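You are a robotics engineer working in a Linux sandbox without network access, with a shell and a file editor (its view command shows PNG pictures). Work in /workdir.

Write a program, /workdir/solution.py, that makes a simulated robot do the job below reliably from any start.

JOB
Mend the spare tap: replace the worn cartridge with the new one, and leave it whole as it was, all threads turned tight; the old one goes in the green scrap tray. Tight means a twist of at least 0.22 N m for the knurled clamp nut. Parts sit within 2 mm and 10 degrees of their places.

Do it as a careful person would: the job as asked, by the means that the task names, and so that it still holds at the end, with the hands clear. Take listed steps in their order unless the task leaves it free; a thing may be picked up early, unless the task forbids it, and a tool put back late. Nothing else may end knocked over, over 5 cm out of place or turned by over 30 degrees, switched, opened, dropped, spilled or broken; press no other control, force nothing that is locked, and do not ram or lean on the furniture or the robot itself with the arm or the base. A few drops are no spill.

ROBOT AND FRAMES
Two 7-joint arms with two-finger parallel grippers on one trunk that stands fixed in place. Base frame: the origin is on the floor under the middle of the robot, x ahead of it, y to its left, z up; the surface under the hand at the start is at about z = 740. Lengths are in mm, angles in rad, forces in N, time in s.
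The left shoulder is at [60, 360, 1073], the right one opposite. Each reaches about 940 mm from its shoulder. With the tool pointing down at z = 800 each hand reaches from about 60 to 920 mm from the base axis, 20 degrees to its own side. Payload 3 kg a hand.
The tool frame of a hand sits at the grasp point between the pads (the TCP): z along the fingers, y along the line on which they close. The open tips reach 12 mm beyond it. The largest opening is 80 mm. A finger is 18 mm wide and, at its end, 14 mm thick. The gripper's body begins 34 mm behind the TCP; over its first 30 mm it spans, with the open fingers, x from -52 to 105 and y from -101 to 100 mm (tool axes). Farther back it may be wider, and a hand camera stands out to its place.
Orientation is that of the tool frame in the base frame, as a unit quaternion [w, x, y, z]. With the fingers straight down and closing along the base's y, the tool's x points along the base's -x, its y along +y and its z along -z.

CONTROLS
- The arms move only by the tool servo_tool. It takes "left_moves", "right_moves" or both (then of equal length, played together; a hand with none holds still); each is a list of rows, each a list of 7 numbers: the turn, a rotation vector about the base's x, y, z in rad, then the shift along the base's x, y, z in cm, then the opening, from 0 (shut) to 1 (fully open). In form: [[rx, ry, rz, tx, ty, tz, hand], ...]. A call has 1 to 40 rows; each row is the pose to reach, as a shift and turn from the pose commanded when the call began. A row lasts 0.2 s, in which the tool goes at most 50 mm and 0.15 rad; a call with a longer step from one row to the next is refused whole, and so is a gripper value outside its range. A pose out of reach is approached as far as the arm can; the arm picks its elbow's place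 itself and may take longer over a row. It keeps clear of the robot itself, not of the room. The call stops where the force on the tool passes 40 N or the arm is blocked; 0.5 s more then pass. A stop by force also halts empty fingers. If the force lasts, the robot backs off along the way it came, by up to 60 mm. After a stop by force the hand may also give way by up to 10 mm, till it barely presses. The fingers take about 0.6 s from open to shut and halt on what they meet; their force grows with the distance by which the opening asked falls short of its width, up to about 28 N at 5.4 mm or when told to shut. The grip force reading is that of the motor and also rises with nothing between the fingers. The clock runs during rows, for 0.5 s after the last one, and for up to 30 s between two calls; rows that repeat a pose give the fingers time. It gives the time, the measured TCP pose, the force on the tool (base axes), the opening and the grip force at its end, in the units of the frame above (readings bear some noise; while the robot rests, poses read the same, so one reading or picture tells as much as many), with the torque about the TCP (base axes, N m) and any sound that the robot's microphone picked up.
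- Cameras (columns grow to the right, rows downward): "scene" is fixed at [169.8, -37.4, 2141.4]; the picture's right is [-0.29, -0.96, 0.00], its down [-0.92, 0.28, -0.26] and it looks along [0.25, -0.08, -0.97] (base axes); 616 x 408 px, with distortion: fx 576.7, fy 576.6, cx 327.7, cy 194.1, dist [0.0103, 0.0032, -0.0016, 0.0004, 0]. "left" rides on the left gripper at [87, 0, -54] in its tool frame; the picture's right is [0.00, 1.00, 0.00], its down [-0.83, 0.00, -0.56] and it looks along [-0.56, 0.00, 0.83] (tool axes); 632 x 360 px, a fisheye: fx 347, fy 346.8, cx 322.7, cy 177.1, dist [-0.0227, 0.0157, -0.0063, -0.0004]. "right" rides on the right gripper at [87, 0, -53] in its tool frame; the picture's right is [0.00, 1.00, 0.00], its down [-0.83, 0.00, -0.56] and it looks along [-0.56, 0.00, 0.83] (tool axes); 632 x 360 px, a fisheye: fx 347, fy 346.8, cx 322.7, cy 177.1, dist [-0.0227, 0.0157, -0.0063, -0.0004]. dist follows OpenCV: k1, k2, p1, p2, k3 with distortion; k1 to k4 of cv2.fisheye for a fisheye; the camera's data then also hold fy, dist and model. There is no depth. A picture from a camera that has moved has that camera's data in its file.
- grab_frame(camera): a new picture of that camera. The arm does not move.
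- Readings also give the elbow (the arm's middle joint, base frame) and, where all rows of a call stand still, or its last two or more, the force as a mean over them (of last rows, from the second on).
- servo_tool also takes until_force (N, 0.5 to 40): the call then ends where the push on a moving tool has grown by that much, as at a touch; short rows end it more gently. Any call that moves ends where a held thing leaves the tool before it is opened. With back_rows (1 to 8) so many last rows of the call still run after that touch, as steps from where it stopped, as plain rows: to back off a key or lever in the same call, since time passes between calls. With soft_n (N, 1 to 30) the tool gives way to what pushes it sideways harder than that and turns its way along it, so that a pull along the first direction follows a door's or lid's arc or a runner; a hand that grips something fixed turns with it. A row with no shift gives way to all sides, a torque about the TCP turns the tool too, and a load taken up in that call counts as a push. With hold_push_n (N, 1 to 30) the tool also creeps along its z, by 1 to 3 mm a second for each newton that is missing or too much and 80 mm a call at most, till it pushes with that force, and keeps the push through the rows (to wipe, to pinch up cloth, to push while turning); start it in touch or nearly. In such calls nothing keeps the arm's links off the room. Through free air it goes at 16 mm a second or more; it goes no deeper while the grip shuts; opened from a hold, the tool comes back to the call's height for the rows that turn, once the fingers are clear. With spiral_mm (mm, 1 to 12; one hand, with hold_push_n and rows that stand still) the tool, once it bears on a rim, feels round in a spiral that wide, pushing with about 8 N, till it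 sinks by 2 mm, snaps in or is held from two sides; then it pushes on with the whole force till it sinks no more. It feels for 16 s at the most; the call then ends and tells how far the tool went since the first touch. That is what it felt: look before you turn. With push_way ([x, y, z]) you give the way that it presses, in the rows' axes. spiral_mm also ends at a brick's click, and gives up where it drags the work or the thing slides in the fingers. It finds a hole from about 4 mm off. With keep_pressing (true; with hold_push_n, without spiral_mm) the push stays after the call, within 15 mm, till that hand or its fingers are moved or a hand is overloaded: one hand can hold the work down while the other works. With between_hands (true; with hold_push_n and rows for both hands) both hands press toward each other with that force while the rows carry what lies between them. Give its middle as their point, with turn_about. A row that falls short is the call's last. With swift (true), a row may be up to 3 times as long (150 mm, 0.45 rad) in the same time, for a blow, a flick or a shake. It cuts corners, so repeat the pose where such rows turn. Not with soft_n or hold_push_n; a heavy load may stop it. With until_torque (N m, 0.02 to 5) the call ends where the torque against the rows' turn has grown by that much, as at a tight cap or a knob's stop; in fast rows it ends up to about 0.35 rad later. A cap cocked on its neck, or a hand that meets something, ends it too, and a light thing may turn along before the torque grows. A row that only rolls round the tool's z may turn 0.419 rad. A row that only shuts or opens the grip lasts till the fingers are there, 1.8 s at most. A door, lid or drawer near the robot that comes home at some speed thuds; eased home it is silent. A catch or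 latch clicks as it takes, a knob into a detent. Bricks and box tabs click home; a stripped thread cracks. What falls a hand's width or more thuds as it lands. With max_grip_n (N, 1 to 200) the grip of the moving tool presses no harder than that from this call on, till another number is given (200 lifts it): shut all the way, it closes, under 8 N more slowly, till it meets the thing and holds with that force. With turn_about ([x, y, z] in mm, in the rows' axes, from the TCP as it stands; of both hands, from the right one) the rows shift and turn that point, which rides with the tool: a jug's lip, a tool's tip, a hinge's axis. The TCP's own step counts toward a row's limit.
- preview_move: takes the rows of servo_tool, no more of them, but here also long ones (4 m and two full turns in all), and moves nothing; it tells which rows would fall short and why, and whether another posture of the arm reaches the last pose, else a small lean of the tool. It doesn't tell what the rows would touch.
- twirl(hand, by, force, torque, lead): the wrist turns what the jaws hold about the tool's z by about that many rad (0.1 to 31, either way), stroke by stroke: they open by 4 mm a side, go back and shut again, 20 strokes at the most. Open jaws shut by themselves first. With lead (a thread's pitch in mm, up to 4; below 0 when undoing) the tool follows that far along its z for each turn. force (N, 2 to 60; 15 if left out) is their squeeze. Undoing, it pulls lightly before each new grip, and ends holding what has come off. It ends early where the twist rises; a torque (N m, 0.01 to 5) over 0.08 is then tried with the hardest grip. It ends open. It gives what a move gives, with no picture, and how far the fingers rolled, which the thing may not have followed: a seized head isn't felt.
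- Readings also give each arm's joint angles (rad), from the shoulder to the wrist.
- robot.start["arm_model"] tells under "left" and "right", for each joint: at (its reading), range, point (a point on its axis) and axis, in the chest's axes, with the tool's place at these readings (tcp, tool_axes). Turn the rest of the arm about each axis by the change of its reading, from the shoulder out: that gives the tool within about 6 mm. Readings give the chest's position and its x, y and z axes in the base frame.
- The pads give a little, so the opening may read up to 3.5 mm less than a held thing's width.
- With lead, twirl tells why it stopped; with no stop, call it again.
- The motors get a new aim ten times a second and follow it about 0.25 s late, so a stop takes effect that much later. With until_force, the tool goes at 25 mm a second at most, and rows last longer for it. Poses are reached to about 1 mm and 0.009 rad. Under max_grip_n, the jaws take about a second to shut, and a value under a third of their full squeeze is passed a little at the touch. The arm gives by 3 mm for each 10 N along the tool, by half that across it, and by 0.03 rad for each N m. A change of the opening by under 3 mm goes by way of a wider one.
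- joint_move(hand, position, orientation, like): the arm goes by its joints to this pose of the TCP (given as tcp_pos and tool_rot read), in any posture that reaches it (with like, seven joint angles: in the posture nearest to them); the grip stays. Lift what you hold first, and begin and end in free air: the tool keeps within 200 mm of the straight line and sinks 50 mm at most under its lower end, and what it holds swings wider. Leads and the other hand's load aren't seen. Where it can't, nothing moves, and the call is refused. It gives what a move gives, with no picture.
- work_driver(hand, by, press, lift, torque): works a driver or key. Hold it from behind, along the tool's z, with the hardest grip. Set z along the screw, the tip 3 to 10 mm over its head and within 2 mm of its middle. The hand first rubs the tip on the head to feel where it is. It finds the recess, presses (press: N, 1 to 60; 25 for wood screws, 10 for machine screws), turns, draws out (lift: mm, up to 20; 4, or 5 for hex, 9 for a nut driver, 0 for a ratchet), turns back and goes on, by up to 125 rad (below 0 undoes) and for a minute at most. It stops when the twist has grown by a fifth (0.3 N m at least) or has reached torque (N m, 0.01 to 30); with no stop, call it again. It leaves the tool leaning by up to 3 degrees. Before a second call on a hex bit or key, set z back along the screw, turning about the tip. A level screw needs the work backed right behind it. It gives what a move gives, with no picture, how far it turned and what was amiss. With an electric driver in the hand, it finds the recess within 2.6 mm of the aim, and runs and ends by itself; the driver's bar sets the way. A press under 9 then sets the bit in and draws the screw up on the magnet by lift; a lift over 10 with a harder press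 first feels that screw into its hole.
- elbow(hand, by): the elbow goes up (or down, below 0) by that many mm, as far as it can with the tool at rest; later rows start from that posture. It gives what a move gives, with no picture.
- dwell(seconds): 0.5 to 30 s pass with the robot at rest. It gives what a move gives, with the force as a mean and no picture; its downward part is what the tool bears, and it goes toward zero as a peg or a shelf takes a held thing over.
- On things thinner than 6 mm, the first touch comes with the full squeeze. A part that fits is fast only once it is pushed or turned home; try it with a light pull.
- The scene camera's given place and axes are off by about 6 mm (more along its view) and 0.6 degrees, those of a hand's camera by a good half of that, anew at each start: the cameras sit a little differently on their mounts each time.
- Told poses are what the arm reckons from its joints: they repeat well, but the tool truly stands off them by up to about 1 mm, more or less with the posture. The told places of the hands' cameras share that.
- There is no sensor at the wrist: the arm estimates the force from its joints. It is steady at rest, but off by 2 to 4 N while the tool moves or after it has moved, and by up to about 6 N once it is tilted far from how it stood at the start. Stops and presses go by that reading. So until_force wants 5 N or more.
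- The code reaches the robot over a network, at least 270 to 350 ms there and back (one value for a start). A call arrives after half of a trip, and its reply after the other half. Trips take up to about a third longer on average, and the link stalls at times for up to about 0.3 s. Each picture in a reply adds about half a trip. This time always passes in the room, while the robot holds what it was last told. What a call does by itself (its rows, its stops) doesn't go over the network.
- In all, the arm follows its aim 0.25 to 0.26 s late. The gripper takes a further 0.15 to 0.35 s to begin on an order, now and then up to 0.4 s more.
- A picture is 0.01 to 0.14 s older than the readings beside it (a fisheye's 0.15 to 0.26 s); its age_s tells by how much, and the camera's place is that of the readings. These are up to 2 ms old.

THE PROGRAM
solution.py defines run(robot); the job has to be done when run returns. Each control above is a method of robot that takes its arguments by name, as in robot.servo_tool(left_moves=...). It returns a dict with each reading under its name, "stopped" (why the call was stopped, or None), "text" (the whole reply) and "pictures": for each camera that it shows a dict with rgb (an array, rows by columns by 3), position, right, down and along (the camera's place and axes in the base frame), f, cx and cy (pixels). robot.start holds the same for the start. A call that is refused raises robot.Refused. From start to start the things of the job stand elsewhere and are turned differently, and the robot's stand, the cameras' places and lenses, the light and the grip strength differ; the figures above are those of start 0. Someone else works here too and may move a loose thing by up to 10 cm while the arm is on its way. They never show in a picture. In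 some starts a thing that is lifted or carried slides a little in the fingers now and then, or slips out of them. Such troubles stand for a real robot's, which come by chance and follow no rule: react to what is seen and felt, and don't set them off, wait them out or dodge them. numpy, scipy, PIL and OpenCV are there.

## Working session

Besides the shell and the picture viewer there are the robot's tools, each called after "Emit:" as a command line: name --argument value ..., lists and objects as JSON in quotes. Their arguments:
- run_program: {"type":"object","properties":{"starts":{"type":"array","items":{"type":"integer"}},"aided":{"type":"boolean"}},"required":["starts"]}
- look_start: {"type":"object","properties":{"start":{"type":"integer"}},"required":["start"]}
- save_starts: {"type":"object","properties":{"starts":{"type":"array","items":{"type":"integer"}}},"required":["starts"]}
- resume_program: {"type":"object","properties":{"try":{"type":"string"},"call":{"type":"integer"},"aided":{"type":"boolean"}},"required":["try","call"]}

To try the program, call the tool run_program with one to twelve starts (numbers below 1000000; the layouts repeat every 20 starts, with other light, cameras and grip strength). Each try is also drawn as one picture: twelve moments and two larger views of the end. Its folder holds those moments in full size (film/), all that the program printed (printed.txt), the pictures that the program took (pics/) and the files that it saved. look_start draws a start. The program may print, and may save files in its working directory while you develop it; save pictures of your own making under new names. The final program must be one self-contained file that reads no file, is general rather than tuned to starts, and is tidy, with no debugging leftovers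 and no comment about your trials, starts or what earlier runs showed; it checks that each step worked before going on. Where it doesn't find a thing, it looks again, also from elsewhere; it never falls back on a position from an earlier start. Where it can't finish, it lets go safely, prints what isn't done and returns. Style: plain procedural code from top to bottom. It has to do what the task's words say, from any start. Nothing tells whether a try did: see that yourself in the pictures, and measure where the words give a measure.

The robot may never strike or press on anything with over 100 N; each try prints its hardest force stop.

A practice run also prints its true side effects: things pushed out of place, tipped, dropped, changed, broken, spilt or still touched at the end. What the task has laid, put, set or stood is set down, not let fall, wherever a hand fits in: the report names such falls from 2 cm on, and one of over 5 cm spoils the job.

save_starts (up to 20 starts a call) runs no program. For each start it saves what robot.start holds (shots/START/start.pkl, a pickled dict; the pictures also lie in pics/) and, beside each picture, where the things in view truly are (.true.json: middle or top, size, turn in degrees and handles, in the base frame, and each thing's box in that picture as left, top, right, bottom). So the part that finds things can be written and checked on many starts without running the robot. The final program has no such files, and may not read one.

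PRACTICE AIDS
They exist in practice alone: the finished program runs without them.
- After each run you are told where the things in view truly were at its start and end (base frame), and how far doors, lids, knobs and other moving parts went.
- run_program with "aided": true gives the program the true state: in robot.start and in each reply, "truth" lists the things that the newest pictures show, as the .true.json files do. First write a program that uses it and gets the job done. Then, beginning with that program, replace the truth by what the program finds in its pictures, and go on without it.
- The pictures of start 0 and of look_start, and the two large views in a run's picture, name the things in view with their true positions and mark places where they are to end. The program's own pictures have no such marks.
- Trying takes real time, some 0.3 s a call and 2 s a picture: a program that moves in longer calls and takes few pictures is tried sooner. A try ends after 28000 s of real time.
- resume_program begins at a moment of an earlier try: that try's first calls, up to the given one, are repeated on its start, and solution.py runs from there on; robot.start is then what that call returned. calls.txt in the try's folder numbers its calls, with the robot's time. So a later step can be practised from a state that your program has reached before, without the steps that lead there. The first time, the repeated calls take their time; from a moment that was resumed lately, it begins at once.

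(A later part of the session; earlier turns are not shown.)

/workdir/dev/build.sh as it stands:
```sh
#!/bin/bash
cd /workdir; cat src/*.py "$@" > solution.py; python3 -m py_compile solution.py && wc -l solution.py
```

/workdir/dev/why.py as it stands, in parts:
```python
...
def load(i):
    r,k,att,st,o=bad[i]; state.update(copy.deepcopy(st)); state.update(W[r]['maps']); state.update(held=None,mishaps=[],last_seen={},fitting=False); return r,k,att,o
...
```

Emit:
run_program --starts '[100,101,102,103,104]' --aided false

```text
start 100: the program ran to its end; ended at 532 s after 264 calls; force stops 0; side effects: none; picture: runs/035_start100/film.png
truly, at the start (base frame, mm): new cartridge middle [442.0, -17.0, 779.0], turned 126.0 degrees; spare tap lever middle [526.0, -187.0, 902.0], turned -90.0 degrees; brass dome middle [560.0, -187.0, 869.0], turned -90.0 degrees; green scrap tray top [677.0, -4.0, 744.0], turned 94.0 degrees; spare tap body middle [560.0, -225.0, 808.0], turned -90.0 degrees; blue jet middle [485.0, 158.0, 757.0], turned -90.0 degrees; blue jet middle [525.0, 158.0, 757.0], turned -90.0 degrees; white jet middle [485.0, 203.0, 757.0], turned -90.0 degrees; white jet middle [525.0, 203.0, 757.0], turned -90.0 degrees; jet holder middle [505.0, 203.0, 747.0], turned -90.0 degrees; white jet middle [485.0, 248.0, 757.0], turned -90.0 degrees; tap leaflet middle [789.0, -294.0, 888.0], turned -93.0 degrees; white jet middle [525.0, 248.0, 757.0], turned -90.0 degrees; knurled hub nut middle [615.0, 128.0, 749.0], turned -90.0 degrees; salt strainer middle [615.0, 198.0, 756.0], turned -90.0 degrees
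truly, at the end (base frame, mm): new cartridge middle [560.0, -186.0, 868.0], turned 90.0 degrees; spare tap lever middle [527.0, -186.0, 902.0], turned -90.0 degrees; brass dome middle [560.0, -186.0, 869.0], turned -89.0 degrees; worn cartridge middle [674.0, -4.0, 783.0], turned -60.0 degrees; green scrap tray top [677.0, -4.0, 744.0], turned 94.0 degrees; green scrap tray middle [677.0, -4.0, 754.0], turned 94.0 degrees; tap leaflet middle [789.0, -294.0, 888.0], turned -93.0 degrees; knurled hub nut middle [615.0, 128.0, 749.0], turned -90.0 degrees; spare tap body middle [560.0, -224.0, 808.0], turned -90.0 degrees; salt cap middle [705.0, 178.0, 756.0], turned -90.0 degrees; blue jet middle [525.0, 158.0, 757.0], turned -90.0 degrees; salt strainer middle [615.0, 198.0, 756.0], turned -90.0 degrees; blue jet middle [485.0, 158.0, 757.0], turned -90.0 degrees; white jet middle [525.0, 203.0, 757.0], turned -90.0 degrees; white jet middle [485.0, 203.0, 757.0], turned -90.0 degrees; jet holder middle [505.0, 203.0, 747.0], turned -90.0 degrees
The clamp nut holds a twist of 0.51 N m.
The tap is mended.

start 101: the program ran to its end; ended at 552 s after 266 calls; force stops 0; side effects: none; picture: runs/035_start101/film.png
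truly, at the start (base frame, mm): new cartridge middle [402.0, -197.0, 779.0], turned 8.0 degrees; spare tap lever middle [476.0, -187.0, 902.0], turned -90.0 degrees; brass dome middle [510.0, -187.0, 869.0], turned -90.0 degrees; green scrap tray top [465.0, -22.0, 744.0], turned -90.0 degrees; spare tap body middle [510.0, -225.0, 808.0], turned -90.0 degrees; tap leaflet middle [732.0, -248.0, 888.0], turned -85.0 degrees; blue jet middle [435.0, 158.0, 757.0], turned -90.0 degrees; green scrap tray middle [465.0, -22.0, 754.0], turned -90.0 degrees; blue jet middle [475.0, 158.0, 757.0], turned -90.0 degrees; white jet middle [435.0, 203.0, 757.0], turned -90.0 degrees; white jet middle [475.0, 203.0, 757.0], turned -90.0 degrees; jet holder middle [455.0, 203.0, 747.0], turned -90.0 degrees
truly, at the end (base frame, mm): new cartridge middle [509.0, -186.0, 868.0], turned 91.0 degrees; spare tap lever middle [475.0, -187.0, 902.0], turned -89.0 degrees; brass dome middle [509.0, -186.0, 869.0], turned -104.0 degrees; worn cartridge middle [464.0, -23.0, 783.0], turned -60.0 degrees; green scrap tray top [465.0, -22.0, 744.0], turned -90.0 degrees; green scrap tray middle [465.0, -22.0, 754.0], turned -90.0 degrees; spare tap body middle [509.0, -225.0, 808.0], turned -90.0 degrees; blue jet middle [475.0, 158.0, 757.0], turned -90.0 degrees; blue jet middle [435.0, 158.0, 757.0], turned -90.0 degrees; knurled hub nut middle [565.0, 128.0, 749.0], turned -90.0 degrees; tap leaflet middle [732.0, -248.0, 888.0], turned -85.0 degrees; white jet middle [475.0, 203.0, 757.0], turned -90.0 degrees; white jet middle [435.0, 203.0, 757.0], turned -90.0 degrees; jet holder middle [455.0, 203.0, 747.0], turned -90.0 degrees; salt strainer middle [565.0, 198.0, 756.0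], turned -90.0 degrees; white jet middle [475.0, 248.0, 757.0], turned -90.0 degrees
The clamp nut holds a twist of 0.31 N m.
The tap is mended.

start 102: the program ran to its end; ended at 567 s after 269 calls; force stops 0; side effects: none; picture: runs/035_start102/film.png
truly, at the start (base frame, mm): new cartridge middle [635.0, -75.0, 779.0], turned -35.0 degrees; spare tap lever middle [526.0, -237.0, 902.0], turned -90.0 degrees; brass dome middle [560.0, -237.0, 869.0], turned -90.0 degrees; green scrap tray top [515.0, -72.0, 744.0], turned -90.0 degrees; salt cap middle [705.0, 128.0, 756.0], turned -90.0 degrees; pump cover middle [705.0, 223.0, 757.0], turned -90.0 degrees; salt strainer middle [615.0, 148.0, 756.0], turned -90.0 degrees; knurled hub nut middle [615.0, 78.0, 749.0], turned -90.0 degrees; pump impeller middle [615.0, 228.0, 754.0], turned -90.0 degrees; blue jet middle [525.0, 108.0, 757.0], turned -90.0 degrees; white jet middle [525.0, 153.0, 757.0], turned -90.0 degrees; white jet middle [525.0, 198.0, 757.0], turned -90.0 degrees; blue jet middle [485.0, 108.0, 757.0], turned -90.0 degrees; white jet middle [485.0, 153.0, 757.0], turned -90.0 degrees; jet holder middle [505.0, 153.0, 747.0], turned -90.0 degrees; white jet middle [485.0, 198.0, 757.0], turned -90.0 degrees
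truly, at the end (base frame, mm): new cartridge middle [560.0, -237.0, 868.0], turned -90.0 degrees; spare tap lever middle [527.0, -237.0, 902.0], turned -90.0 degrees; brass dome middle [560.0, -237.0, 869.0], turned -114.0 degrees; worn cartridge middle [515.0, -72.0, 783.0], turned -60.0 degrees; green scrap tray top [515.0, -72.0, 744.0], turned -90.0 degrees; green scrap tray middle [515.0, -72.0, 754.0], turned -90.0 degrees; spare tap body middle [560.0, -275.0, 808.0], turned -90.0 degrees; blue jet middle [525.0, 108.0, 757.0], turned -90.0 degrees; blue jet middle [485.0, 108.0, 757.0], turned -90.0 degrees; knurled hub nut middle [615.0, 78.0, 749.0], turned -90.0 degrees; white jet middle [525.0, 153.0, 757.0], turned -90.0 degrees; white jet middle [485.0, 153.0, 757.0], turned -90.0 degrees; jet holder middle [505.0, 153.0, 747.0], turned -90.0 degrees; salt strainer middle [615.0, 148.0, 756.0], turned -90.0 degrees; tap leaflet middle [808.0, -323.0, 888.0], turned -89.0 degrees; salt cap middle [705.0, 128.0, 756.0], turned -90.0 degrees
ring: it slid in the fingers
The clamp nut holds a twist of 0.25 N m.
The tap is mended.

start 103: the program ran to its end; ended at 529 s after 264 calls; force stops 0; side effects: none; picture: runs/035_start103/film.png
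truly, at the start (base frame, mm): new cartridge middle [763.0, -110.0, 779.0], turned 158.0 degrees; spare tap lever middle [576.0, -187.0, 902.0], turned -90.0 degrees; brass dome middle [610.0, -187.0, 869.0], turned -90.0 degrees; green scrap tray top [697.0, 42.0, 744.0], turned -179.0 degrees; blue jet middle [575.0, 158.0, 757.0], turned -90.0 degrees; white jet middle [575.0, 203.0, 757.0], turned -90.0 degrees; blue jet middle [535.0, 158.0, 757.0], turned -90.0 degrees; white jet middle [535.0, 203.0, 757.0], turned -90.0 degrees; white jet middle [575.0, 248.0, 757.0], turned -90.0 degrees; knurled hub nut middle [665.0, 128.0, 749.0], turned -90.0 degrees; salt strainer middle [665.0, 198.0, 756.0], turned -90.0 degrees; jet holder middle [555.0, 203.0, 747.0], turned -90.0 degrees; white jet middle [535.0, 248.0, 757.0], turned -90.0 degrees; salt cap middle [755.0, 178.0, 756.0], turned -90.0 degrees; pump impeller middle [665.0, 278.0, 754.0], turned -90.0 degrees; green scrap tray middle [697.0, 42.0, 754.0], turned -179.0 degrees
truly, at the end (base frame, mm): new cartridge middle [610.0, -186.0, 868.0], turned -90.0 degrees; spare tap lever middle [576.0, -187.0, 902.0], turned -90.0 degrees; brass dome middle [610.0, -187.0, 869.0], turned -60.0 degrees; worn cartridge middle [695.0, 42.0, 783.0], turned -60.0 degrees; green scrap tray top [697.0, 42.0, 744.0], turned -179.0 degrees; green scrap tray middle [697.0, 42.0, 754.0], turned -179.0 degrees; knurled hub nut middle [665.0, 128.0, 749.0], turned -90.0 degrees; salt cap middle [755.0, 178.0, 756.0], turned -90.0 degrees; blue jet middle [575.0, 158.0, 757.0], turned -90.0 degrees; salt strainer middle [665.0, 198.0, 756.0], turned -90.0 degrees; blue jet middle [535.0, 158.0, 757.0], turned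 -90.0 degrees; white jet middle [575.0, 203.0, 757.0], turned -90.0 degrees; spare tap body middle [610.0, -225.0, 808.0], turned -90.0 degrees; white jet middle [535.0, 203.0, 757.0], turned -90.0 degrees; jet holder middle [555.0, 203.0, 747.0], turned -90.0 degrees; white jet middle [575.0, 248.0, 757.0], turned -90.0 degrees
The clamp nut holds a twist of 0.22 N m.
The tap is mended.

start 104: the program ran to its end; ended at 540 s after 270 calls; force stops 0; side effects: none; picture: runs/035_start104/film.png
truly, at the start (base frame, mm): new cartridge middle [663.0, 63.0, 779.0], turned -9.0 degrees; spare tap lever middle [526.0, -187.0, 902.0], turned -90.0 degrees; brass dome middle [560.0, -187.0, 869.0], turned -90.0 degrees; green scrap tray top [515.0, -22.0, 744.0], turned -90.0 degrees; blue jet middle [525.0, 158.0, 757.0], turned -90.0 degrees; knurled hub nut middle [615.0, 128.0, 749.0], turned -90.0 degrees; white jet middle [525.0, 203.0, 757.0], turned -90.0 degrees; blue jet middle [485.0, 158.0, 757.0], turned -90.0 degrees; salt strainer middle [615.0, 198.0, 756.0], turned -90.0 degrees; white jet middle [485.0, 203.0, 757.0], turned -90.0 degrees; salt cap middle [705.0, 178.0, 756.0], turned -90.0 degrees; white jet middle [525.0, 248.0, 757.0], turned -90.0 degrees; spare tap body middle [560.0, -225.0, 808.0], turned -90.0 degrees; jet holder middle [505.0, 203.0, 747.0], turned -90.0 degrees; white jet middle [485.0, 248.0, 757.0], turned -90.0 degrees; pump impeller middle [615.0, 278.0, 754.0], turned -90.0 degrees
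truly, at the end (base frame, mm): new cartridge middle [560.0, -186.0, 868.0], turned 89.0 degrees; spare tap lever middle [526.0, -186.0, 902.0], turned -91.0 degrees; brass dome middle [560.0, -186.0, 869.0], turned -89.0 degrees; worn cartridge middle [516.0, -22.0, 783.0], turned -60.0 degrees; green scrap tray top [515.0, -22.0, 744.0], turned -90.0 degrees; green scrap tray middle [515.0, -22.0, 754.0], turned -90.0 degrees; spare tap body middle [560.0, -224.0, 808.0], turned -90.0 degrees; tap leaflet middle [800.0, -100.0, 888.0], turned -97.0 degrees; blue jet middle [525.0, 158.0, 757.0], turned -90.0 degrees; blue jet middle [485.0, 158.0, 757.0], turned -90.0 degrees; knurled hub nut middle [615.0, 128.0, 749.0], turned -90.0 degrees; white jet middle [525.0, 203.0, 757.0], turned -90.0 degrees; white jet middle [485.0, 203.0, 757.0], turned -90.0 degrees; jet holder middle [505.0, 203.0, 747.0], turned -90.0 degrees; salt strainer middle [615.0, 198.0, 756.0], turned -90.0 degrees; salt cap middle [705.0, 178.0, 756.0], turned -90.0 degrees
The clamp nut holds a twist of 0.50 N m.
The tap is mended.
```

```bash
cd /workdir; ls runs | tail -6; ls runs/035_start103; cat runs/035_start103/printed.txt; md5sum solution.py
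```

```text
034_start47
035_start100
035_start101
035_start102
035_start103
035_start104
calls.txt
film
film.png
pics
printed.txt
solution.py
The clamp nut holds a twist of 0.22 N m.
The tap is mended.
5fb2815450a545ba5e10002f011e90bc  solution.py
```

View /workdir/runs/035_start103/film.png

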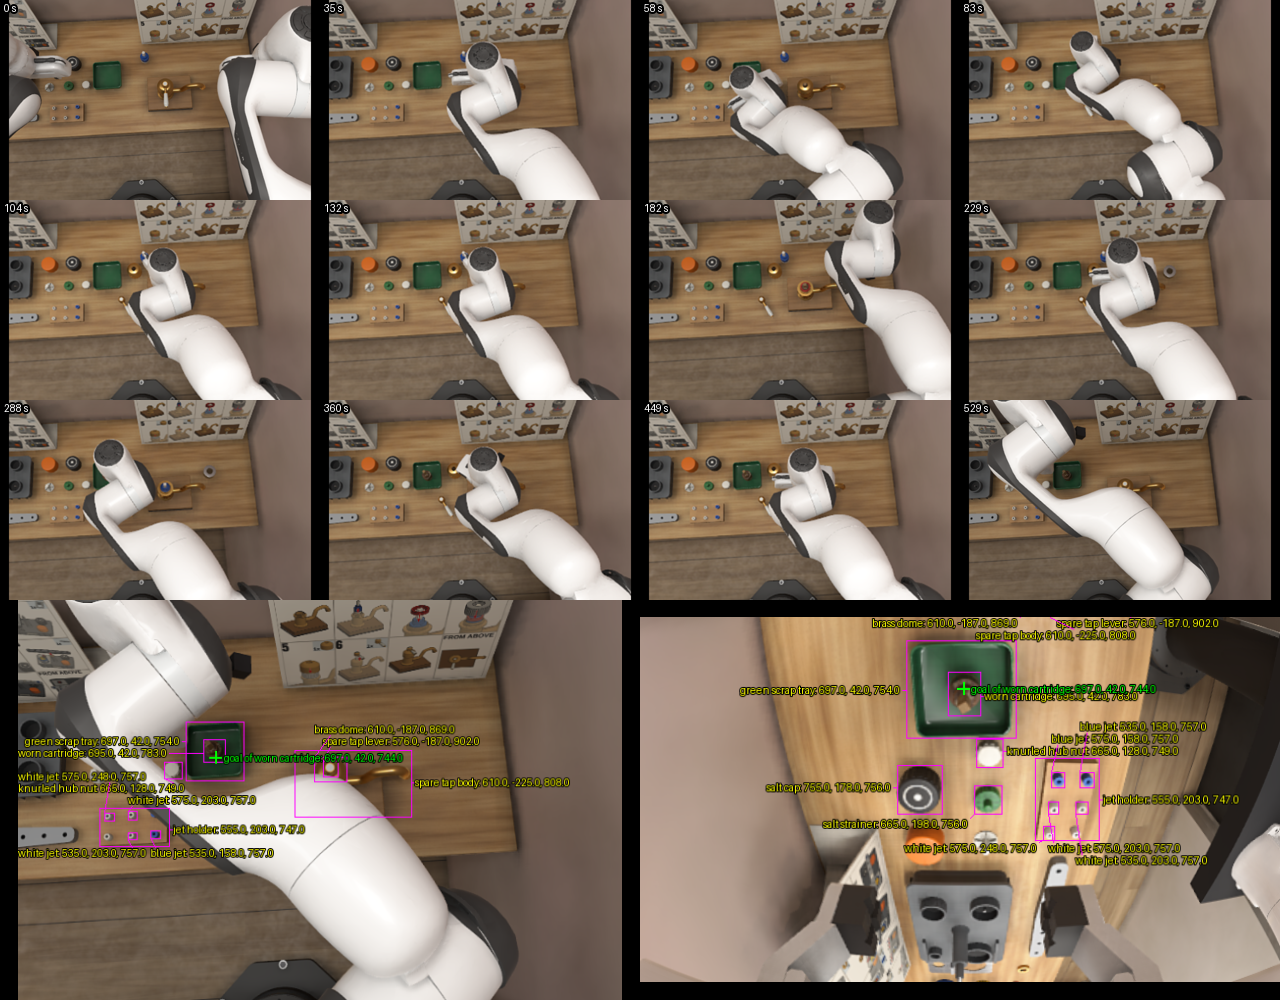

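```bash
cd /workdir; for r in 034_start40 034_start43; do echo $r; awk '/^# tighten/{f=1} f{print} /check_seat nut/{if(f) exit}' runs/$r/log.txt | sed 's/q\[.*el=-[0-9]*//' | cut -c1-200 | tail -32; done; grep -n -i "twirl" runs/035_start103/calls.txt | cut -c1-400
```

```text
034_start40
     t=401 [ 559.5 -187.1  879.4] y145 t0 F[0.0, -0.8, -1.4] Tz0.22 w63.5 g0   
     t=403 [ 559.7 -186.9  879.3] y145 t0 F[2.2, 2.9, 0.4] Tz0.16 w49.8 g21   
     t=406 [ 559.8 -187.1  878.3] y-55 t0 F[2.5, 3.0, 2.0] Tz0.20 w49.8 g21   
     t=408 [ 559.9 -187.1  878.3] y-55 t0 F[-1.6, 0.4, 0.1] Tz0.12 w63.5 g0   
     t=411 [ 559.4 -187.5  877.5] y145 t0 F[0.7, -1.1, 0.2] Tz0.15 w63.5 g0   
     t=412 [ 559.5 -187.5  877.4] y145 t0 F[0.5, 1.0, -0.2] Tz0.18 w63.5 g0   
     t=415 [ 559.9 -187.   877.6] y145 t0 F[0.7, 2.9, -0.6] Tz0.12 w49.8 g21   
     t=417 [ 559.6 -186.9  877.2] y-55 t0 F[4.0, 1.4, 2.2] Tz0.16 w49.8 g21   
     t=420 [ 559.6 -186.9  877.2] y-55 t0 F[0.7, -0.4, -0.1] Tz0.13 w63.8 g0   
     t=422 [ 559.3 -187.8  876.3] y145 t0 F[0.5, -1.1, 1.6] Tz0.15 w63.8 g0   
     t=424 [ 559.4 -187.7  876.5] y145 t0 F[-0.6, -0.4, -0.1] Tz0.17 w63.8 g0   
     t=439 [ 559.9 -186.7  876.2] y43 t0 F[0.8, 0.1, 1.2] Tz0.09 w74.9 g0  STOP the twist at the wrist rose to the torque asked for 
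     t=441 [ 560.  -186.7  876.2] y145 t0 F[-0.7, 0.3, -0.5] Tz0.12 w63.1 g0   
     t=443 [ 559.4 -187.3  876.2] y145 t0 F[0.2, 1.6, -1.0] Tz0.19 w63.1 g0   
     t=444 [ 559.5 -188.1  876.7] y130 t0 F[-0.3, 2.2, -0.1] Tz0.18 w63.1 g0   
     t=446 [ 559.5 -187.6  876.8] y115 t0 F[0.7, -0.2, 0.3] Tz0.14 w63.1 g0   
     t=448 [ 559.4 -187.8  876.6] y100 t1 F[0.3, 1.3, 0.4] Tz0.18 w63.1 g0   
     t=449 [ 559.5 -187.8  876.7] y85 t0 F[-0.9, 0.9, 1.5] Tz-0.01 w63.1 g0   
     t=451 [ 559.6 -188.1  876.7] y70 t0 F[-0.3, 1.7, 1.2] Tz0.13 w63.1 g0   
     t=453 [ 559.3 -187.8  876.5] y55 t0 F[0.0, 0.4, -0.7] Tz0.01 w63.1 g0   
     t=454 [ 559.  -187.7  876.6] y56 t0 F[-0.6, 0.5, 1.8] Tz0.22 w49.8 g21   
     t=456 [ 559.  -187.5  876.4] y41 t0 F[-1.7, 1.2, 2.0] Tz0.38 w50.2 g21   
     t=458 [ 559.2 -187.   876.2] y26 t0 F[-4.0, 2.3, 2.6] Tz0.43 w50.2 g20   
     t=459 [ 559.3 -187.   876.4] y11 t0 F[-1.4, 2.8, -0.7] Tz0.58 w49.8 g21   
     t=461 [ 559.1 -186.9  876.6] y-4 t0 F[-1.3, 4.1, 0.6] Tz0.39 w50.2 g21   
     t=463 [ 559.8 -187.1  876.7] y-19 t0 F[1.3, 3.9, 0.7] Tz0.42 w50.2 g21   
     t=464 [ 559.7 -187.1  876.9] y-34 t0 F[2.2, 4.0, 0.2] Tz0.29 w49.8 g21   
     t=466 [ 559.2 -188.   876.6] y-34 t0 F[-0.5, 0.3, 0.6] Tz0.14 w63.5 g0   
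     t=468 [ 559.1 -187.8  927. ] y-34 t0 F[-0.2, 1.7, -2.8] Tz-0.07 w63.5 g0   
     shot 38
   confirm body True q=0.60 c=[ 559.1 -225.   807.7] yaw 0.1 tilt 0.0  TRUE body(c=[559.0, -225.0, 808.0] yaw -90 tilt 0) 
   check_seat nut None q=0.72 c=[ 559.  -187.   862.6] yaw 0.1 tilt 0.1  TRUE nut(c=[559.0, -187.0, 863.0] yaw -101 tilt 0) 
034_start43
     t=562 [ 602.7 -189.8  876.6] y55 t0 F[1.1, 1.3, -0.5] Tz0.04 w63.4 g0   
     t=564 [ 603.1 -190.   876.7] y55 t0 F[3.4, -2.0, -0.3] Tz-0.20 w50.0 g24   
     t=566 [ 603.3 -189.3  876.5] y41 t0 F[2.6, -0.7, 1.3] Tz0.23 w49.8 g24   
     t=568 [ 602.9 -189.5  876.5] y26 t0 F[-0.7, 1.8, 1.0] Tz0.04 w49.6 g24   
     t=571 [ 603.4 -189.2  877.7] y11 t0 F[0.6, 0.7, 0.7] Tz0.02 w50.0 g25   
     t=572 [ 602.8 -189.2  877.1] y-4 t0 F[2.2, 0.2, 0.9] Tz0.59 w49.6 g23   
     t=574 [ 602.1 -189.1  877.2] y-19 t0 F[-0.7, 1.8, 0.7] Tz0.18 w49.8 g24   
     t=576 [ 602.6 -189.   877.2] y-34 t0 F[0.9, 0.6, -0.2] Tz0.13 w50.0 g25   
     t=578 [ 602.6 -188.9  877.2] y-34 t0 F[-0.3, 0.5, 0.5] Tz-0.15 w63.0 g0   
     t=580 [ 602.8 -189.5  877.2] y145 t0 F[1.7, 1.1, 2.0] Tz-0.18 w63.0 g0   
     t=582 [ 602.9 -189.4  876.1] y145 t0 F[0.3, -1.2, 1.3] Tz-0.11 w63.0 g0   
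     t=594 [ 603.6 -189.1  876. ] y134 t0 F[0.6, -0.4, 1.0] Tz-0.07 w64.4 g0  STOP the twist at the wrist rose to the torque asked for 
     t=596 [ 603.6 -189.   876.3] y145 t0 F[0.2, 0.9, 0.9] Tz0.06 w63.6 g0   
     t=598 [ 603.6 -188.9  876.3] y145 t0 F[1.4, 1.3, 1.0] Tz0.00 w63.6 g0   
     t=599 [ 603.4 -189.   876.3] y130 t0 F[0.0, -0.2, -1.0] Tz-0.15 w63.6 g0   
     t=601 [ 602.9 -189.1  876.9] y115 t0 F[-0.1, -1.0, -0.7] Tz-0.13 w63.6 g0   
     t=603 [ 603.  -189.4  876. ] y101 t0 F[-0.1, 0.0, -0.4] Tz-0.15 w63.6 g0   
     t=604 [ 602.9 -189.4  876.3] y86 t0 F[1.4, 0.1, 0.7] Tz-0.10 w63.6 g0   
     t=606 [ 602.9 -189.7  876.2] y71 t0 F[0.6, -0.7, 0.0] Tz0.01 w63.6 g0   
     t=608 [ 602.6 -189.5  876. ] y56 t0 F[-0.2, 0.3, 0.8] Tz0.01 w63.6 g0   
     t=610 [ 603.  -189.8  876.1] y56 t0 F[1.2, -0.2, 1.9] Tz0.20 w50.0 g25   
     t=612 [ 603.2 -189.3  875.9] y42 t0 F[0.5, -0.6, 1.3] Tz0.48 w49.6 g23   
     t=613 [ 603.  -189.4  876. ] y26 t0 F[0.3, 0.2, 1.0] Tz0.32 w49.8 g24   
     t=615 [ 602.9 -189.3  876.2] y12 t0 F[1.1, -0.2, 0.0] Tz0.07 w50.0 g24   
     t=617 [ 602.8 -189.2  876. ] y-4 t0 F[2.0, 0.3, 0.1] Tz0.01 w49.6 g23   
     t=618 [ 602.8 -189.1  876. ] y-19 t0 F[0.6, 0.6, 0.8] Tz0.16 w50.0 g24   
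     t=620 [ 602.8 -189.   876.1] y-33 t0 F[1.3, 1.4, 0.5] Tz0.25 w50.0 g24   
     t=621 [ 602.7 -189.   876. ] y-33 t0 F[1.9, 1.5, 1.8] Tz-0.07 w63.0 g0   
     t=623 [ 603.1 -188.8  926.4] y-33 t0 F[-0.6, 0.4, -0.7] Tz-0.05 w63.0 g0   
     shot 41
   confirm body True q=0.62 c=[ 609.  -226.   807.7] yaw 9.1 tilt 0.0  TRUE body(c=[610.0, -228.0, 808.0] yaw -81 tilt 0) 
   check_seat nut None q=0.76 c=[ 603.  -188.5  862.5] yaw 9.1 tilt 0.2  TRUE nut(c=[604.0, -191.0, 863.0] yaw -70 tilt 0) 
206:206 426.0 s twirl
```

```bash
cd /workdir; cat src/20_models.py; grep -h "TRUE old" runs/034_start4*/log.txt | grep -o "TRUE old(c=\[[^]]*\] yaw [-0-9]* tilt [0-9]*" | awk '{k=$7" "$9; c[k]++} END{for(k in c) print k, c[k]}' | sort -k3 -n -r | head
```

```text
# ---------------------------------------------------------------- the things of the job

TABLE = 740.0
SPOUT = [(0, -20, 64), (0, -50, 64), (0, -63, 70), (0, -80, 110), (0, -91, 121), (0, -114, 125), (0, -127, 118),
         (0, -134, 101), (0, -134, 82)]
CARTRIDGE = [turned([(0, 0, 0), (17.1, 0.2, 1), (17, 14, 1), (17.2, 33.5, 1), (11.9, 34, 1), (12.1, 47.2, 1),
                     (0, 48, 0)]),
             block((-5, -5, 48), (5, 5, 77.6))]
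TRAY_SIDE = [block((51, -50, 1), (52.5, 50, 26), drawn=False), rod((53.2, -45, 27.7), (53.2, 45, 27.7), 0.1)]
SHAPES = {
    "body": [turned([(0, 33, 0), (31.4, 33, -1), (31.4, 35, 1), (23.9, 38.8, 1), (23.8, 92, -1), (28.3, 98, 0),
                     (28.9, 106.5, 1), (20.6, 110, -1), (20.3, 120, -1), (18.5, 119.3, 1), (18.1, 89, 0), (0, 89, 0)]),
             block((-64.7, -99.6, 6.3), (64.7, 69.6, 33.3)), block((-67, -102, 0.3), (67, 72, 6.3))]
    + [rod(start, end, 8.9) for start, end in zip(SPOUT, SPOUT[1:])],
    "old": CARTRIDGE,
    "new": CARTRIDGE,
    "ring": [turned([(12.7, 0.3, 1), (17.1, 0.2, 1), (17.2, 8.6, 1), (12.7, 8.9, 1)])],
    "nut": [turned([(21.5, 0, 1), (24.7, 0.1, 1), (24.6, 25.3, 1), (12.5, 25.7, 1), (12.7, 22.2, 1), (21.5, 22, 0)])],
    "dome": [turned([(26, -0.1, 1), (28.8, -0.3, 1), (28.7, 30, 1), (23.2, 37.2, 0), (14.1, 43, 0), (8.7, 42.6, 1),
                     (9.2, 41, -1), (14, 41, -1), (26, 29, -1)])],
    "lever": [turned([(0, 0, 0), (12.8, -0.3, 1), (12.9, 18.6, 1), (8.2, 24, 0), (6.6, 24.1, 1), (0, 24.1, 0)]),
              turned([(0, 10, 0), (4.5, 10, -1), (4.5, 26, -1), (6.6, 27.6, 0), (6.3, 31, 1), (8.6, 66, 0), (6, 76, 1),
                      (3.5, 76, -1), (3.3, 80, 0), (0, 80, 0)], pose((0, 0, 8.4), about("y", -90)))],
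    "tray": [block((-54, -54, 0), (54, 54, 4), drawn=False)]
    + [shape for angle in (0, 90, 180, 270) for shape in placed(TRAY_SIDE, pose(turn=about("z", angle)))],
}
SKINS = {name: skin_of(shapes) for name, shapes in SHAPES.items()}

# Where each part sits in the tap. A cartridge's groove runs along its y, like the rib that it sits on.
SEAT = {name: pose((0, 0, height), about("y", lean)) for name, height, lean in (
    ("old", 89, 0), ("new", 89, 0), ("ring", 123, 0), ("nut", 110, 0), ("dome", 107, 0), ("lever", 150.6, -3))}

# Spots of known colour on each thing, and the colours' bounds: the logarithms of brightness, of
# red over green and of blue over green, each taken against the wood of the bench.
BARREL = [circle(17.2, 19), circle(17.2, 28), circle(12.1, 41)]
SPOTS = {name: (colour, np.concatenate(circles)) for name, colour, circles in (
    ("body", "brass", [circle(23.9, 52), circle(23.9, 75), circle(28.7, 102)]),
    ("old", "brown", BARREL),
    ("new", "blue", BARREL),
    ("ring", "red", [circle(15, 8.8), circle(15, 0.2), circle(17.2, 4.5)]),
    ("nut", "grey", [circle(16, 25.6), circle(21, 25.5), circle(24.7, 8), circle(24.7, 17), circle(16, 21.9)]),
    ("dome", "brass", [circle(28.8, 8), circle(28.7, 22), circle(26, 33.6), circle(18, 40.6), circle(26, 8)]),
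    ("lever", "grey", [apply(SHAPES["lever"][1]["at"], circle(*place)) for place in ((7, 40), (7.7, 52), (8.5, 64))]),
    ("tray", "green", [circle(20, 4), circle(48, 4)]))}
COLOURS = {"wood": ((-1.2, -0.17, -0.06), (0.8, 0.07, 0.09)), "brass": ((-2.0, 0.05, -1.5), (0.5, 0.5, -0.15)),
           "brown": ((-2.2, -0.1, -0.2), (-0.9, 0.3, 0.2)), "blue": ((-2.5, -1.5, 0.5), (0.3, -0.12, 2.0)),
           "red": ((-2.8, 0.5, -0.05), (0.0, 2.0, 0.45)), "grey": ((-0.8, -0.25, 0.25), (0.8, -0.11, 0.42)),
           "green": ((-2.0, -1.5, -0.15), (0.4, -0.38, 0.35))}

FINGER = [block((-9, 0, -10), (9, 14, 12), spacing=6), block((-11, 6, -34), (11, 26, -2))]


def finger_shapes(hand, width):
    return [shape for angle in (0, 180) for shape in
            placed(FINGER, hand @ pose(turn=about("z", angle)) @ pose((0, width / 2, 0)))]


tilt  18
```

```bash
cd /workdir; for r in $(ls runs | grep -E "^0(2[5-9]|3[0-4])"); do f=runs/$r/log.txt; [ -f $f ] || continue; n=$(grep "check_seat nut" $f | grep -o "TRUE nut(.*" | sed 's/TRUE nut(c=\[[^,]*, [^,]*, //; s/ tilt.*//' | tr '\n' ' '); b=$(grep -o "TRUE body(.*" $f | tail -1 | grep -o "yaw [-0-9]*"); t=$(grep -o "twist of [-0-9.]*" runs/$r/printed.txt | tr '\n' ' '); g=$(awk '/^# tighten/{f=1} f&&/w(49|50)\./{match($0,/g[0-9]+/); print substr($0,RSTART,RLENGTH); exit}' $f); [ -n "$n" ] && echo "$r | $n | body $b | $t $g"; done | cut -c1-200 | tail -50
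```

```text
026_start8 | 868.0] yaw -20 863.0] yaw -39  | body yaw -90 |  
028_start11 | 868.0] yaw -98 863.0] yaw -118  | body yaw -90 |  
028_start12 | 868.0] yaw -94 863.0] yaw -114  | body yaw -91 |  
028_start4 | 868.0] yaw -95 863.0] yaw -113  | body yaw -91 |  
028_start6 | 868.0] yaw -125 863.0] yaw -144  | body yaw -90 |  
029_start10 | 868.0] yaw -94 863.0] yaw -116  | body yaw -91 |  
029_start14 | 868.0] yaw -88 863.0] yaw -107  | body yaw -90 |  
029_start9 | 868.0] yaw 96 863.0] yaw 74  | body yaw -91 |  
030_start15 | 868.0] yaw 159 863.0] yaw 139  | body yaw -90 | twist of 0.29  
030_start17 | 868.0] yaw -79 863.0] yaw -95  | body yaw -90 | twist of 0.23  
030_start18 | 868.0] yaw -81 863.0] yaw -96  | body yaw -90 | twist of 0.37  
030_start19 | 868.0] yaw -140 863.0] yaw -157  | body yaw -90 | twist of 0.26  
030_start30 | 868.0] yaw -82 863.0] yaw -97  | body yaw -90 | twist of 0.30  
030_start31 | 868.0] yaw -79 863.0] yaw -96  | body yaw -90 | twist of 0.27  
031_start32 | 868.0] yaw -106 863.0] yaw -125  | body yaw -90 | twist of 0.44  g36
031_start38 | 868.0] yaw -86 863.0] yaw -103  | body yaw -90 | twist of 0.28  g31
034_start40 | 868.0] yaw -86 863.0] yaw -101  | body yaw -90 | twist of 0.33  g21
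034_start41 | 868.0] yaw -87 863.0] yaw -107  | body yaw -90 | twist of 0.32  g35
034_start42 | 868.0] yaw -103 863.0] yaw -122  | body yaw -90 | twist of 0.39  g34
034_start43 | 868.0] yaw -50 863.0] yaw -70  | body yaw -81 | twist of 0.23  g23
034_start45 | 868.0] yaw -135 863.0] yaw -151  | body yaw -90 | twist of 0.29  g23
034_start47 | 868.0] yaw -120 863.0] yaw -139  | body yaw -90 | twist of 0.38  g31
```

```bash
cd /workdir; cp solution.py dev/solution_035.py; grep -n twirl runs/034_start40/calls.txt runs/034_start41/calls.txt; sed -n 198,212p runs/034_start40/calls.txt; grep -h -A0 "STOP the tw\|twirl\|STOP the fing\|STOP .*slip" runs/0{28,29,30,31,34}*/log.txt | sed 's/.*STOP//' | sort | uniq -c; cat dev/c7.py
```

```text
runs/034_start40/calls.txt:211:211 439.1 s twirl
runs/034_start41/calls.txt:207:207 444.2 s twirl
198 396.6 s servo_tool
199 399.4 s servo_tool
200 400.7 s servo_tool
201 402.9 s servo_tool
202 405.8 s servo_tool
203 408.3 s servo_tool
204 411.1 s servo_tool
205 412.4 s servo_tool
206 414.6 s servo_tool
207 417.4 s servo_tool
208 419.7 s servo_tool
209 422.5 s servo_tool
210 423.8 s servo_tool
211 439.1 s twirl
212 441.4 s servo_tool
     22  the twist at the wrist rose to the torque asked for 
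     21 --
RESUME=('031_start36',102,2)
```

```bash
cd /workdir; cat > dev/x_twist.py <<'E'
import numpy as np
def run(robot):
    def turn(a,n,op,**k):
        return robot.servo_tool(right_moves=[[0,0,a*(i+1)/n,0,0,0,op] for i in range(n)],**k)
    def yaw():
        r=robot.grab_frame(camera='right')
        return [(t['yaw'],t['centre'][2]) for t in r['truth'] if t['name']=='knurled clamp nut' and 'centre' in t]
    def sweep(op):
        out=[];g=[]
        for i in range(13):
            r=turn(-0.26,4,op); out.append(r['right_torque'][2]); g.append(r['right_grasp_force'])
        robot.servo_tool(right_moves=[[0,0,0,0,0,0,0.79]]*2)
        turn(0.26*13,9,0.79)
        return np.array(out),np.mean(g)
    idle=np.r_[sweep(0.79)[0][1:],sweep(0.79)[0][1:]]
    print('idle %.3f sd %.3f'%(idle.mean(),idle.std()),yaw())
    for f in (8,8,12,16,200,200,200):
        robot.servo_tool(right_moves=[[0,0,0,0,0,0,0]]*2,max_grip_n=f)
        o,g=sweep(0)
        print(f,'g %.1f twist %.3f sd %.3f'%(g,o[1:].mean()-idle.mean(),o[1:].std()),yaw())
    r=robot.twirl(hand='right',by=3.0,force=34,torque=0.6,lead=1.5); print(r['stopped'],r['text'][:400],yaw())
E
cp dev/x_twist.py solution.py
```

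```text
(no output)
```

Emit:
resume_program --try "034_start40" --call 210 --aided true

```text
start 40: the program ran to its end; ended at 686 s after 152 calls; force stops 0; side effects: none; picture: runs/036_start40/film.png
truly, at the start (base frame, mm): new cartridge middle [442.0, -17.0, 779.0], turned 126.0 degrees; spare tap lever middle [526.0, -187.0, 902.0], turned -90.0 degrees; brass dome middle [560.0, -187.0, 869.0], turned -90.0 degrees; green scrap tray top [677.0, -4.0, 744.0], turned 94.0 degrees; spare tap body middle [560.0, -225.0, 808.0], turned -90.0 degrees; salt cap middle [705.0, 178.0, 756.0], turned -90.0 degrees; knurled hub nut middle [615.0, 128.0, 749.0], turned -90.0 degrees; salt strainer middle [615.0, 198.0, 756.0], turned -90.0 degrees; blue jet middle [525.0, 158.0, 757.0], turned -90.0 degrees; white jet middle [525.0, 203.0, 757.0], turned -90.0 degrees; pump cover middle [705.0, 273.0, 757.0], turned -90.0 degrees; blue jet middle [485.0, 158.0, 757.0], turned -90.0 degrees; white jet middle [525.0, 248.0, 757.0], turned -90.0 degrees; pump impeller middle [615.0, 278.0, 754.0], turned -90.0 degrees; white jet middle [485.0, 203.0, 757.0], turned -90.0 degrees; tap leaflet middle [789.0, -294.0, 888.0], turned -93.0 degrees
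truly, at the end (base frame, mm): new cartridge middle [559.0, -187.0, 868.0], turned 86.0 degrees; spare tap lever middle [537.0, -29.0, 752.0], turned -60.0 degrees; knurled clamp nut middle [559.0, -187.0, 863.0], turned -114.0 degrees; brass dome middle [540.0, 53.0, 761.0], turned -50.0 degrees; worn cartridge middle [674.0, -4.0, 783.0], turned -60.0 degrees; green scrap tray top [677.0, -4.0, 744.0], turned 94.0 degrees; spare tap body middle [557.0, -225.0, 808.0], turned -94.0 degrees; tap leaflet middle [789.0, -294.0, 888.0], turned -93.0 degrees; green scrap tray middle [677.0, -4.0, 754.0], turned 94.0 degrees; knurled hub nut middle [615.0, 128.0, 749.0], turned -90.0 degrees; blue jet middle [525.0, 158.0, 757.0], turned -90.0 degrees; blue jet middle [485.0, 158.0, 757.0], turned -90.0 degrees; white jet middle [525.0, 203.0, 757.0], turned -90.0 degrees; salt strainer middle [615.0, 198.0, 756.0], turned -90.0 degrees; salt cap middle [705.0, 178.0, 756.0], turned -90.0 degrees; white jet middle [485.0, 203.0, 757.0], turned -90.0 degrees
idle 0.095 sd 0.057 [(-6.0, 863.0)]
8 g 8.4 twist 0.092 sd 0.102 [(-98.0, 863.0)]
8 g 8.7 twist 0.109 sd 0.066 [(-100.0, 863.0)]
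12 g 11.8 twist 0.163 sd 0.088 [(-101.0, 863.0)]
16 g 15.3 twist 0.239 sd 0.101 [(-103.0, 863.0)]
200 g 21.2 twist 0.326 sd 0.125 [(-105.0, 863.0)]
200 g 20.8 twist 0.294 sd 0.151 [(-107.0, 863.0)]
200 g 20.7 twist 0.309 sd 0.129 [(-109.0, 863.0)]
None clock: 685.5
left_tcp_pos: [401.0, 429.4, 1200.1]
left_tool_rot: [-0.001, -0.001, 1.0, -0.001]
left_force: [1.7, -0.1, 2.3]
left_mean force: [1.37, -0.09, 2.27]
left_torque: [0.04, 0.04, -0.19]
left_grip_width: 80.2
left_grasp_force: 0.0
left_joint angles: [0.042, -0.681, -0.178, 2.36, -0.112, 1.459, -0.082]
left_elbow: [-75.2, 379.8, 1370.1]
right_tcp_pos: [558.9, -185.4, 879.7]
right_tool_rot: [ [(-114.0, 863.0)]
```

```bash
cd /workdir; dev/build.sh
```

```text
1761 solution.py
```

```bash
cd /workdir; cat > dev/x_twist.py <<'E'
import numpy as np
from scipy.spatial.transform import Rotation
def run(robot):
    def turn(a,n,op,**k):
        return robot.servo_tool(right_moves=[[0,0,a*(i+1)/n,0,0,0,op] for i in range(n)],**k)
    def yaw():
        r=robot.grab_frame(camera='right')
        return [int(t['yaw']) for n in ('knurled clamp nut','spare tap body') for t in r['truth'] if t['name']==n and 'centre' in t]
    def hy(r):
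        w,x,y,z=r['right_tool_rot']; R=Rotation.from_quat([x,y,z,w]).as_matrix(); return np.degrees(np.arctan2(-R[1,0],-R[0,0]))
    robot.servo_tool(right_moves=[[0,0,0,0,0,0,0]]*2,max_grip_n=200)
    turn(-np.radians(70),6,0); print(yaw())
    for block in range(14):
        T=[]
        for i in range(4):
            r=turn(-np.radians(1.0),2,0); T.append(r['right_torque'][2])
        print('hand %.1f twist %.2f'%(hy(r),np.mean(T)),np.round(T,2),yaw())
    robot.servo_tool(right_moves=[[0,0,0,0,0,0,0.79]]*2); print('open',yaw())
E
cp dev/x_twist.py solution.py
```

```text
(no output)
```

Emit:
resume_program --try "034_start40" --call 210 --aided true

```text
start 40: the program ran to its end; ended at 509 s after 75 calls; force stops 0; side effects: none; picture: runs/037_start40/film.png
truly, at the start (base frame, mm): new cartridge middle [442.0, -17.0, 779.0], turned 126.0 degrees; spare tap lever middle [526.0, -187.0, 902.0], turned -90.0 degrees; brass dome middle [560.0, -187.0, 869.0], turned -90.0 degrees; green scrap tray top [677.0, -4.0, 744.0], turned 94.0 degrees; spare tap body middle [560.0, -225.0, 808.0], turned -90.0 degrees; salt cap middle [705.0, 178.0, 756.0], turned -90.0 degrees; knurled hub nut middle [615.0, 128.0, 749.0], turned -90.0 degrees; salt strainer middle [615.0, 198.0, 756.0], turned -90.0 degrees; blue jet middle [525.0, 158.0, 757.0], turned -90.0 degrees; white jet middle [525.0, 203.0, 757.0], turned -90.0 degrees; pump cover middle [705.0, 273.0, 757.0], turned -90.0 degrees; blue jet middle [485.0, 158.0, 757.0], turned -90.0 degrees; white jet middle [525.0, 248.0, 757.0], turned -90.0 degrees; pump impeller middle [615.0, 278.0, 754.0], turned -90.0 degrees; white jet middle [485.0, 203.0, 757.0], turned -90.0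 degrees; tap leaflet middle [789.0, -294.0, 888.0], turned -93.0 degrees
truly, at the end (base frame, mm): new cartridge middle [560.0, -187.0, 868.0], turned 89.0 degrees; spare tap lever middle [537.0, -29.0, 752.0], turned -60.0 degrees; knurled clamp nut middle [560.0, -187.0, 863.0], turned -102.0 degrees; brass dome middle [540.0, 53.0, 761.0], turned -50.0 degrees; worn cartridge middle [674.0, -4.0, 783.0], turned -60.0 degrees; green scrap tray top [677.0, -4.0, 744.0], turned 94.0 degrees; spare tap body middle [560.0, -225.0, 808.0], turned -90.0 degrees; tap leaflet middle [789.0, -294.0, 888.0], turned -93.0 degrees; green scrap tray middle [677.0, -4.0, 754.0], turned 94.0 degrees; knurled hub nut middle [615.0, 128.0, 749.0], turned -90.0 degrees; blue jet middle [525.0, 158.0, 757.0], turned -90.0 degrees; blue jet middle [485.0, 158.0, 757.0], turned -90.0 degrees; white jet middle [525.0, 203.0, 757.0], turned -90.0 degrees; salt strainer middle [615.0, 198.0, 756.0], turned -90.0 degrees; salt cap middle [705.0, 178.0, 756.0], turned -90.0 degrees; white jet middle [485.0, 203.0, 757.0], turned -90.0 degrees
[-76, -90]
hand 70.5 twist 0.06 [0.07 0.06 0.04 0.08] [-81, -90]
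hand 66.7 twist -0.02 [ 0.05  0.01 -0.06 -0.07] [-84, -90]
hand 62.9 twist 0.19 [0.13 0.19 0.26 0.16] [-88, -90]
hand 59.0 twist 0.31 [0.32 0.4  0.41 0.13] [-92, -90]
hand 55.2 twist 0.32 [0.39 0.19 0.33 0.38] [-96, -90]
hand 51.4 twist 0.44 [0.28 0.33 0.53 0.63] [-98, -90]
hand 47.3 twist 0.43 [0.37 0.58 0.35 0.42] [-98, -90]
hand 43.5 twist 0.38 [0.33 0.25 0.4  0.54] [-99, -90]
hand 39.5 twist 0.40 [0.31 0.37 0.49 0.43] [-99, -90]
hand 35.5 twist 0.34 [0.44 0.24 0.32 0.36] [-100, -90]
hand 31.3 twist 0.34 [0.27 0.35 0.27 0.45] [-100, -90]
hand 27.7 twist 0.47 [0.41 0.44 0.56 0.48] [-101, -90]
hand 23.7 twist 0.40 [0.43 0.47 0.26 0.43] [-101, -90]
hand 19.5 twist 0.40 [0.41 0.43 0.41 0.36] [-102, -90]
open [-102, -90]
```

```bash
cd /workdir; dev/build.sh
```

```text
1761 solution.py
```

```bash
cd /workdir; ls dev | tr '\n' ' '; ls runs/034_start40/pics | head -60 | tr '\n' ' '; grep -n "shot\|^#" runs/034_start40/log.txt | tr -s ' ' | tr '\n' ';' | cut -c1-1500; grep -h "TRUE old\|TRUE ring" runs/034_start4[0-2]/log.txt | grep -o "^ *[a-z_]* \(old\|ring\)\|TRUE.*" | paste - - | head -20
```

```text
a.png a1.py b.png bad1.pkl bad11.pkl bad2.pkl brief.sh build.sh bundle.pkl bundle.py c1.py c2.py c3.py c4.py c5.py c6.py c7.py c8.py cam.py e1.py e10.py e11.py e12.py e2.py e20.py e21.py e3.py e4.py e5.py e6.py e7.py e8.py e9.py hook.py lib0.py log.sh mc.py mc1.txt mc2.txt mont.py mounts.pkl o1.txt o2.txt s9.pkl scenes0.png scenes1.png solution_035.py src_v1 src_v2 src_v3 src_v4 src_v5 t.py t1.py t2.py t3.py t4.py t5.py t6.py t7.py t8.py w0.pkl w0_old.pkl w1.pkl w1_old.pkl why.py worlds.py x_twist.py 000_left.json 000_left.png 000_right.json 000_right.png 000_scene.json 000_scene.png 004_right.json 004_right.png 006_right.json 006_right.png 009_right.json 009_right.png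 011_right.json 011_right.png 014_right.json 014_right.png 016_right.json 016_right.png 020_right.json 020_right.png 025_right.json 025_right.png 029_right.json 029_right.png 036_right.json 036_right.png 041_right.json 041_right.png 046_right.json 046_right.png 050_right.json 050_right.png 057_right.json 057_right.png 062_right.json 062_right.png 114_right.json 114_right.png 120_right.json 120_right.png 125_right.json 125_right.png 130_right.json 130_right.png 135_right.json 135_right.png 138_right.json 138_right.png 144_right.json 144_right.png 147_right.json 147_right.png 152_right.json 152_right.png 155_right.json 155_right.png 161_right.json 161_right.png 164_right.json 164_right.png 5: shot 0;7: shot 1;11: shot 2;13: shot 3;15: shot 4;17: shot 5;21:# pick lever;25: shot 6;30: shot 7;32:# set_down lever;36: shot 8;42: shot 9;46:# pick dome;51: shot 10;56: shot 11;58:# set_down dome;62: shot 12;68: shot 13;72:# pick nut;77: shot 14;81:# unscrew ;120: shot 15;122:# set_down nut;125:# swivel_to nut;129: shot 16;135: shot 17;139:# pick ring;144: shot 18;149: shot 19;151:# set_down ring;155: shot 20;161: shot 21;165:# pick old;169: shot 22;174: shot 23;176:# set_down old;180: shot 24;187: shot 25;191:# pick new;195: shot 26;200: shot 27;202:# put_on new;205: shot 28;214: shot 29;219:# pick ring;223: shot 30;228: shot 31;230:# put_on ring;233: shot 32;241: shot 33;246:# pick nut;249:# swivel_to ;253: shot 34;258: shot 35;260:# put_on nut;263: shot 36;271: shot 37;275:# tighten ;323: shot 38;327:# pick dome;331: shot 39;336: shot 40;338:# put_on dome;341: shot 41;349: shot 42;354:# pick lever;358: shot 43;363: shot 44;365:# put_on lever;368: shot 45;376: shot 46;383: shot 47;385: shot 48;
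   check_grasp ring	TRUE ring(c=[560.0, -187.0, 927.0] yaw -89 tilt 0) 
   check_grasp ring	TRUE ring(c=[560.0, -68.0, 780.0] yaw -169 tilt 0) 
   confirm ring	TRUE ring(c=[559.0, -68.0, 744.0] yaw -169 tilt 0) 
   check_grasp old	TRUE old(c=[560.0, -187.0, 929.0] yaw -90 tilt 0) 
   check_grasp old	TRUE old(c=[674.0, -5.0, 819.0] yaw -60 tilt 0) 
   confirm old	TRUE old(c=[674.0, -4.0, 783.0] yaw -60 tilt 0) 
   confirm ring	TRUE ring(c=[559.0, -68.0, 744.0] yaw -169 tilt 0) 
   check_grasp ring	TRUE ring(c=[559.0, -68.0, 789.0] yaw -170 tilt 0) 
   check_grasp ring	TRUE ring(c=[560.0, -187.0, 928.0] yaw -89 tilt 0) 
   check_seat ring	TRUE ring(c=[560.0, -187.0, 867.0] yaw -89 tilt 0) 
   check_grasp ring	TRUE ring(c=[510.0, -187.0, 927.0] yaw -90 tilt 0) 
   check_grasp ring	TRUE ring(c=[491.0, 72.0, 780.0] yaw -30 tilt 0) 
   confirm ring	TRUE ring(c=[490.0, 73.0, 744.0] yaw -30 tilt 0) 
   check_grasp old	TRUE old(c=[510.0, -187.0, 930.0] yaw -90 tilt 0) 
   check_grasp old	TRUE old(c=[465.0, -22.0, 819.0] yaw -60 tilt 0) 
   confirm old	TRUE old(c=[467.0, -22.0, 783.0] yaw -60 tilt 0) 
   confirm ring	TRUE ring(c=[490.0, 73.0, 744.0] yaw -30 tilt 0) 
   check_grasp ring	TRUE ring(c=[491.0, 73.0, 790.0] yaw -30 tilt 0) 
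   check_grasp ring	TRUE ring(c=[510.0, -187.0, 927.0] yaw 75 tilt 1) 
   check_seat ring	TRUE ring(c=[510.0, -186.0, 867.0] yaw 75 tilt 0) 
```

```bash
cd /workdir; python3 - <<'E'
import pickle,cv2,numpy as np
def crop(run,i,key,size=46,z=6):
    N=pickle.load(open(f'runs/{run}/data.pkl','rb')); n=N[i]; rgb=n['pic']['rgb']
    b=n['truth'][key].get('box') or n['truth'][key].get('pixels')
    cx,cy=int((b[0]+b[2])/2),int((b[1]+b[3])/2)
    p=cv2.copyMakeBorder(rgb,size,size,size,size,0)[cy:cy+2*size,cx:cx+2*size]
    im=cv2.resize(p,(400,400),interpolation=cv2.INTER_CUBIC)[...,::-1].copy()
    cv2.putText(im,f"{run[4:]} {key} {n['truth'][key]['yaw']}",(4,16),0,0.5,(0,255,255),1); return im
N=pickle.load(open('runs/034_start40/data.pkl','rb')); print(N[26]['truth']['new'])
try:
    rows=[np.hstack([crop(r,i,k,60) for r,i,k in row]) for row in ([('034_start40',23,'old'),('034_start40',27,'new'),('034_start40',28,'new')],[('034_start41',27,'new'),('034_start42',27,'new'),('034_start45',27,'new')])]
    cv2.imwrite('dev/a.png',np.vstack(rows))
except Exception as e: print(repr(e))
E
```

```text
{'name': 'new cartridge', 'centre': [442.0, -17.0, 779.0], 'size': [35.0, 35.0, 78.0], 'yaw': 126.0, 'tilt': 0, 'foot_top_z': [740.0, 818.0]}
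TypeError("'NoneType' object is not subscriptable")
```

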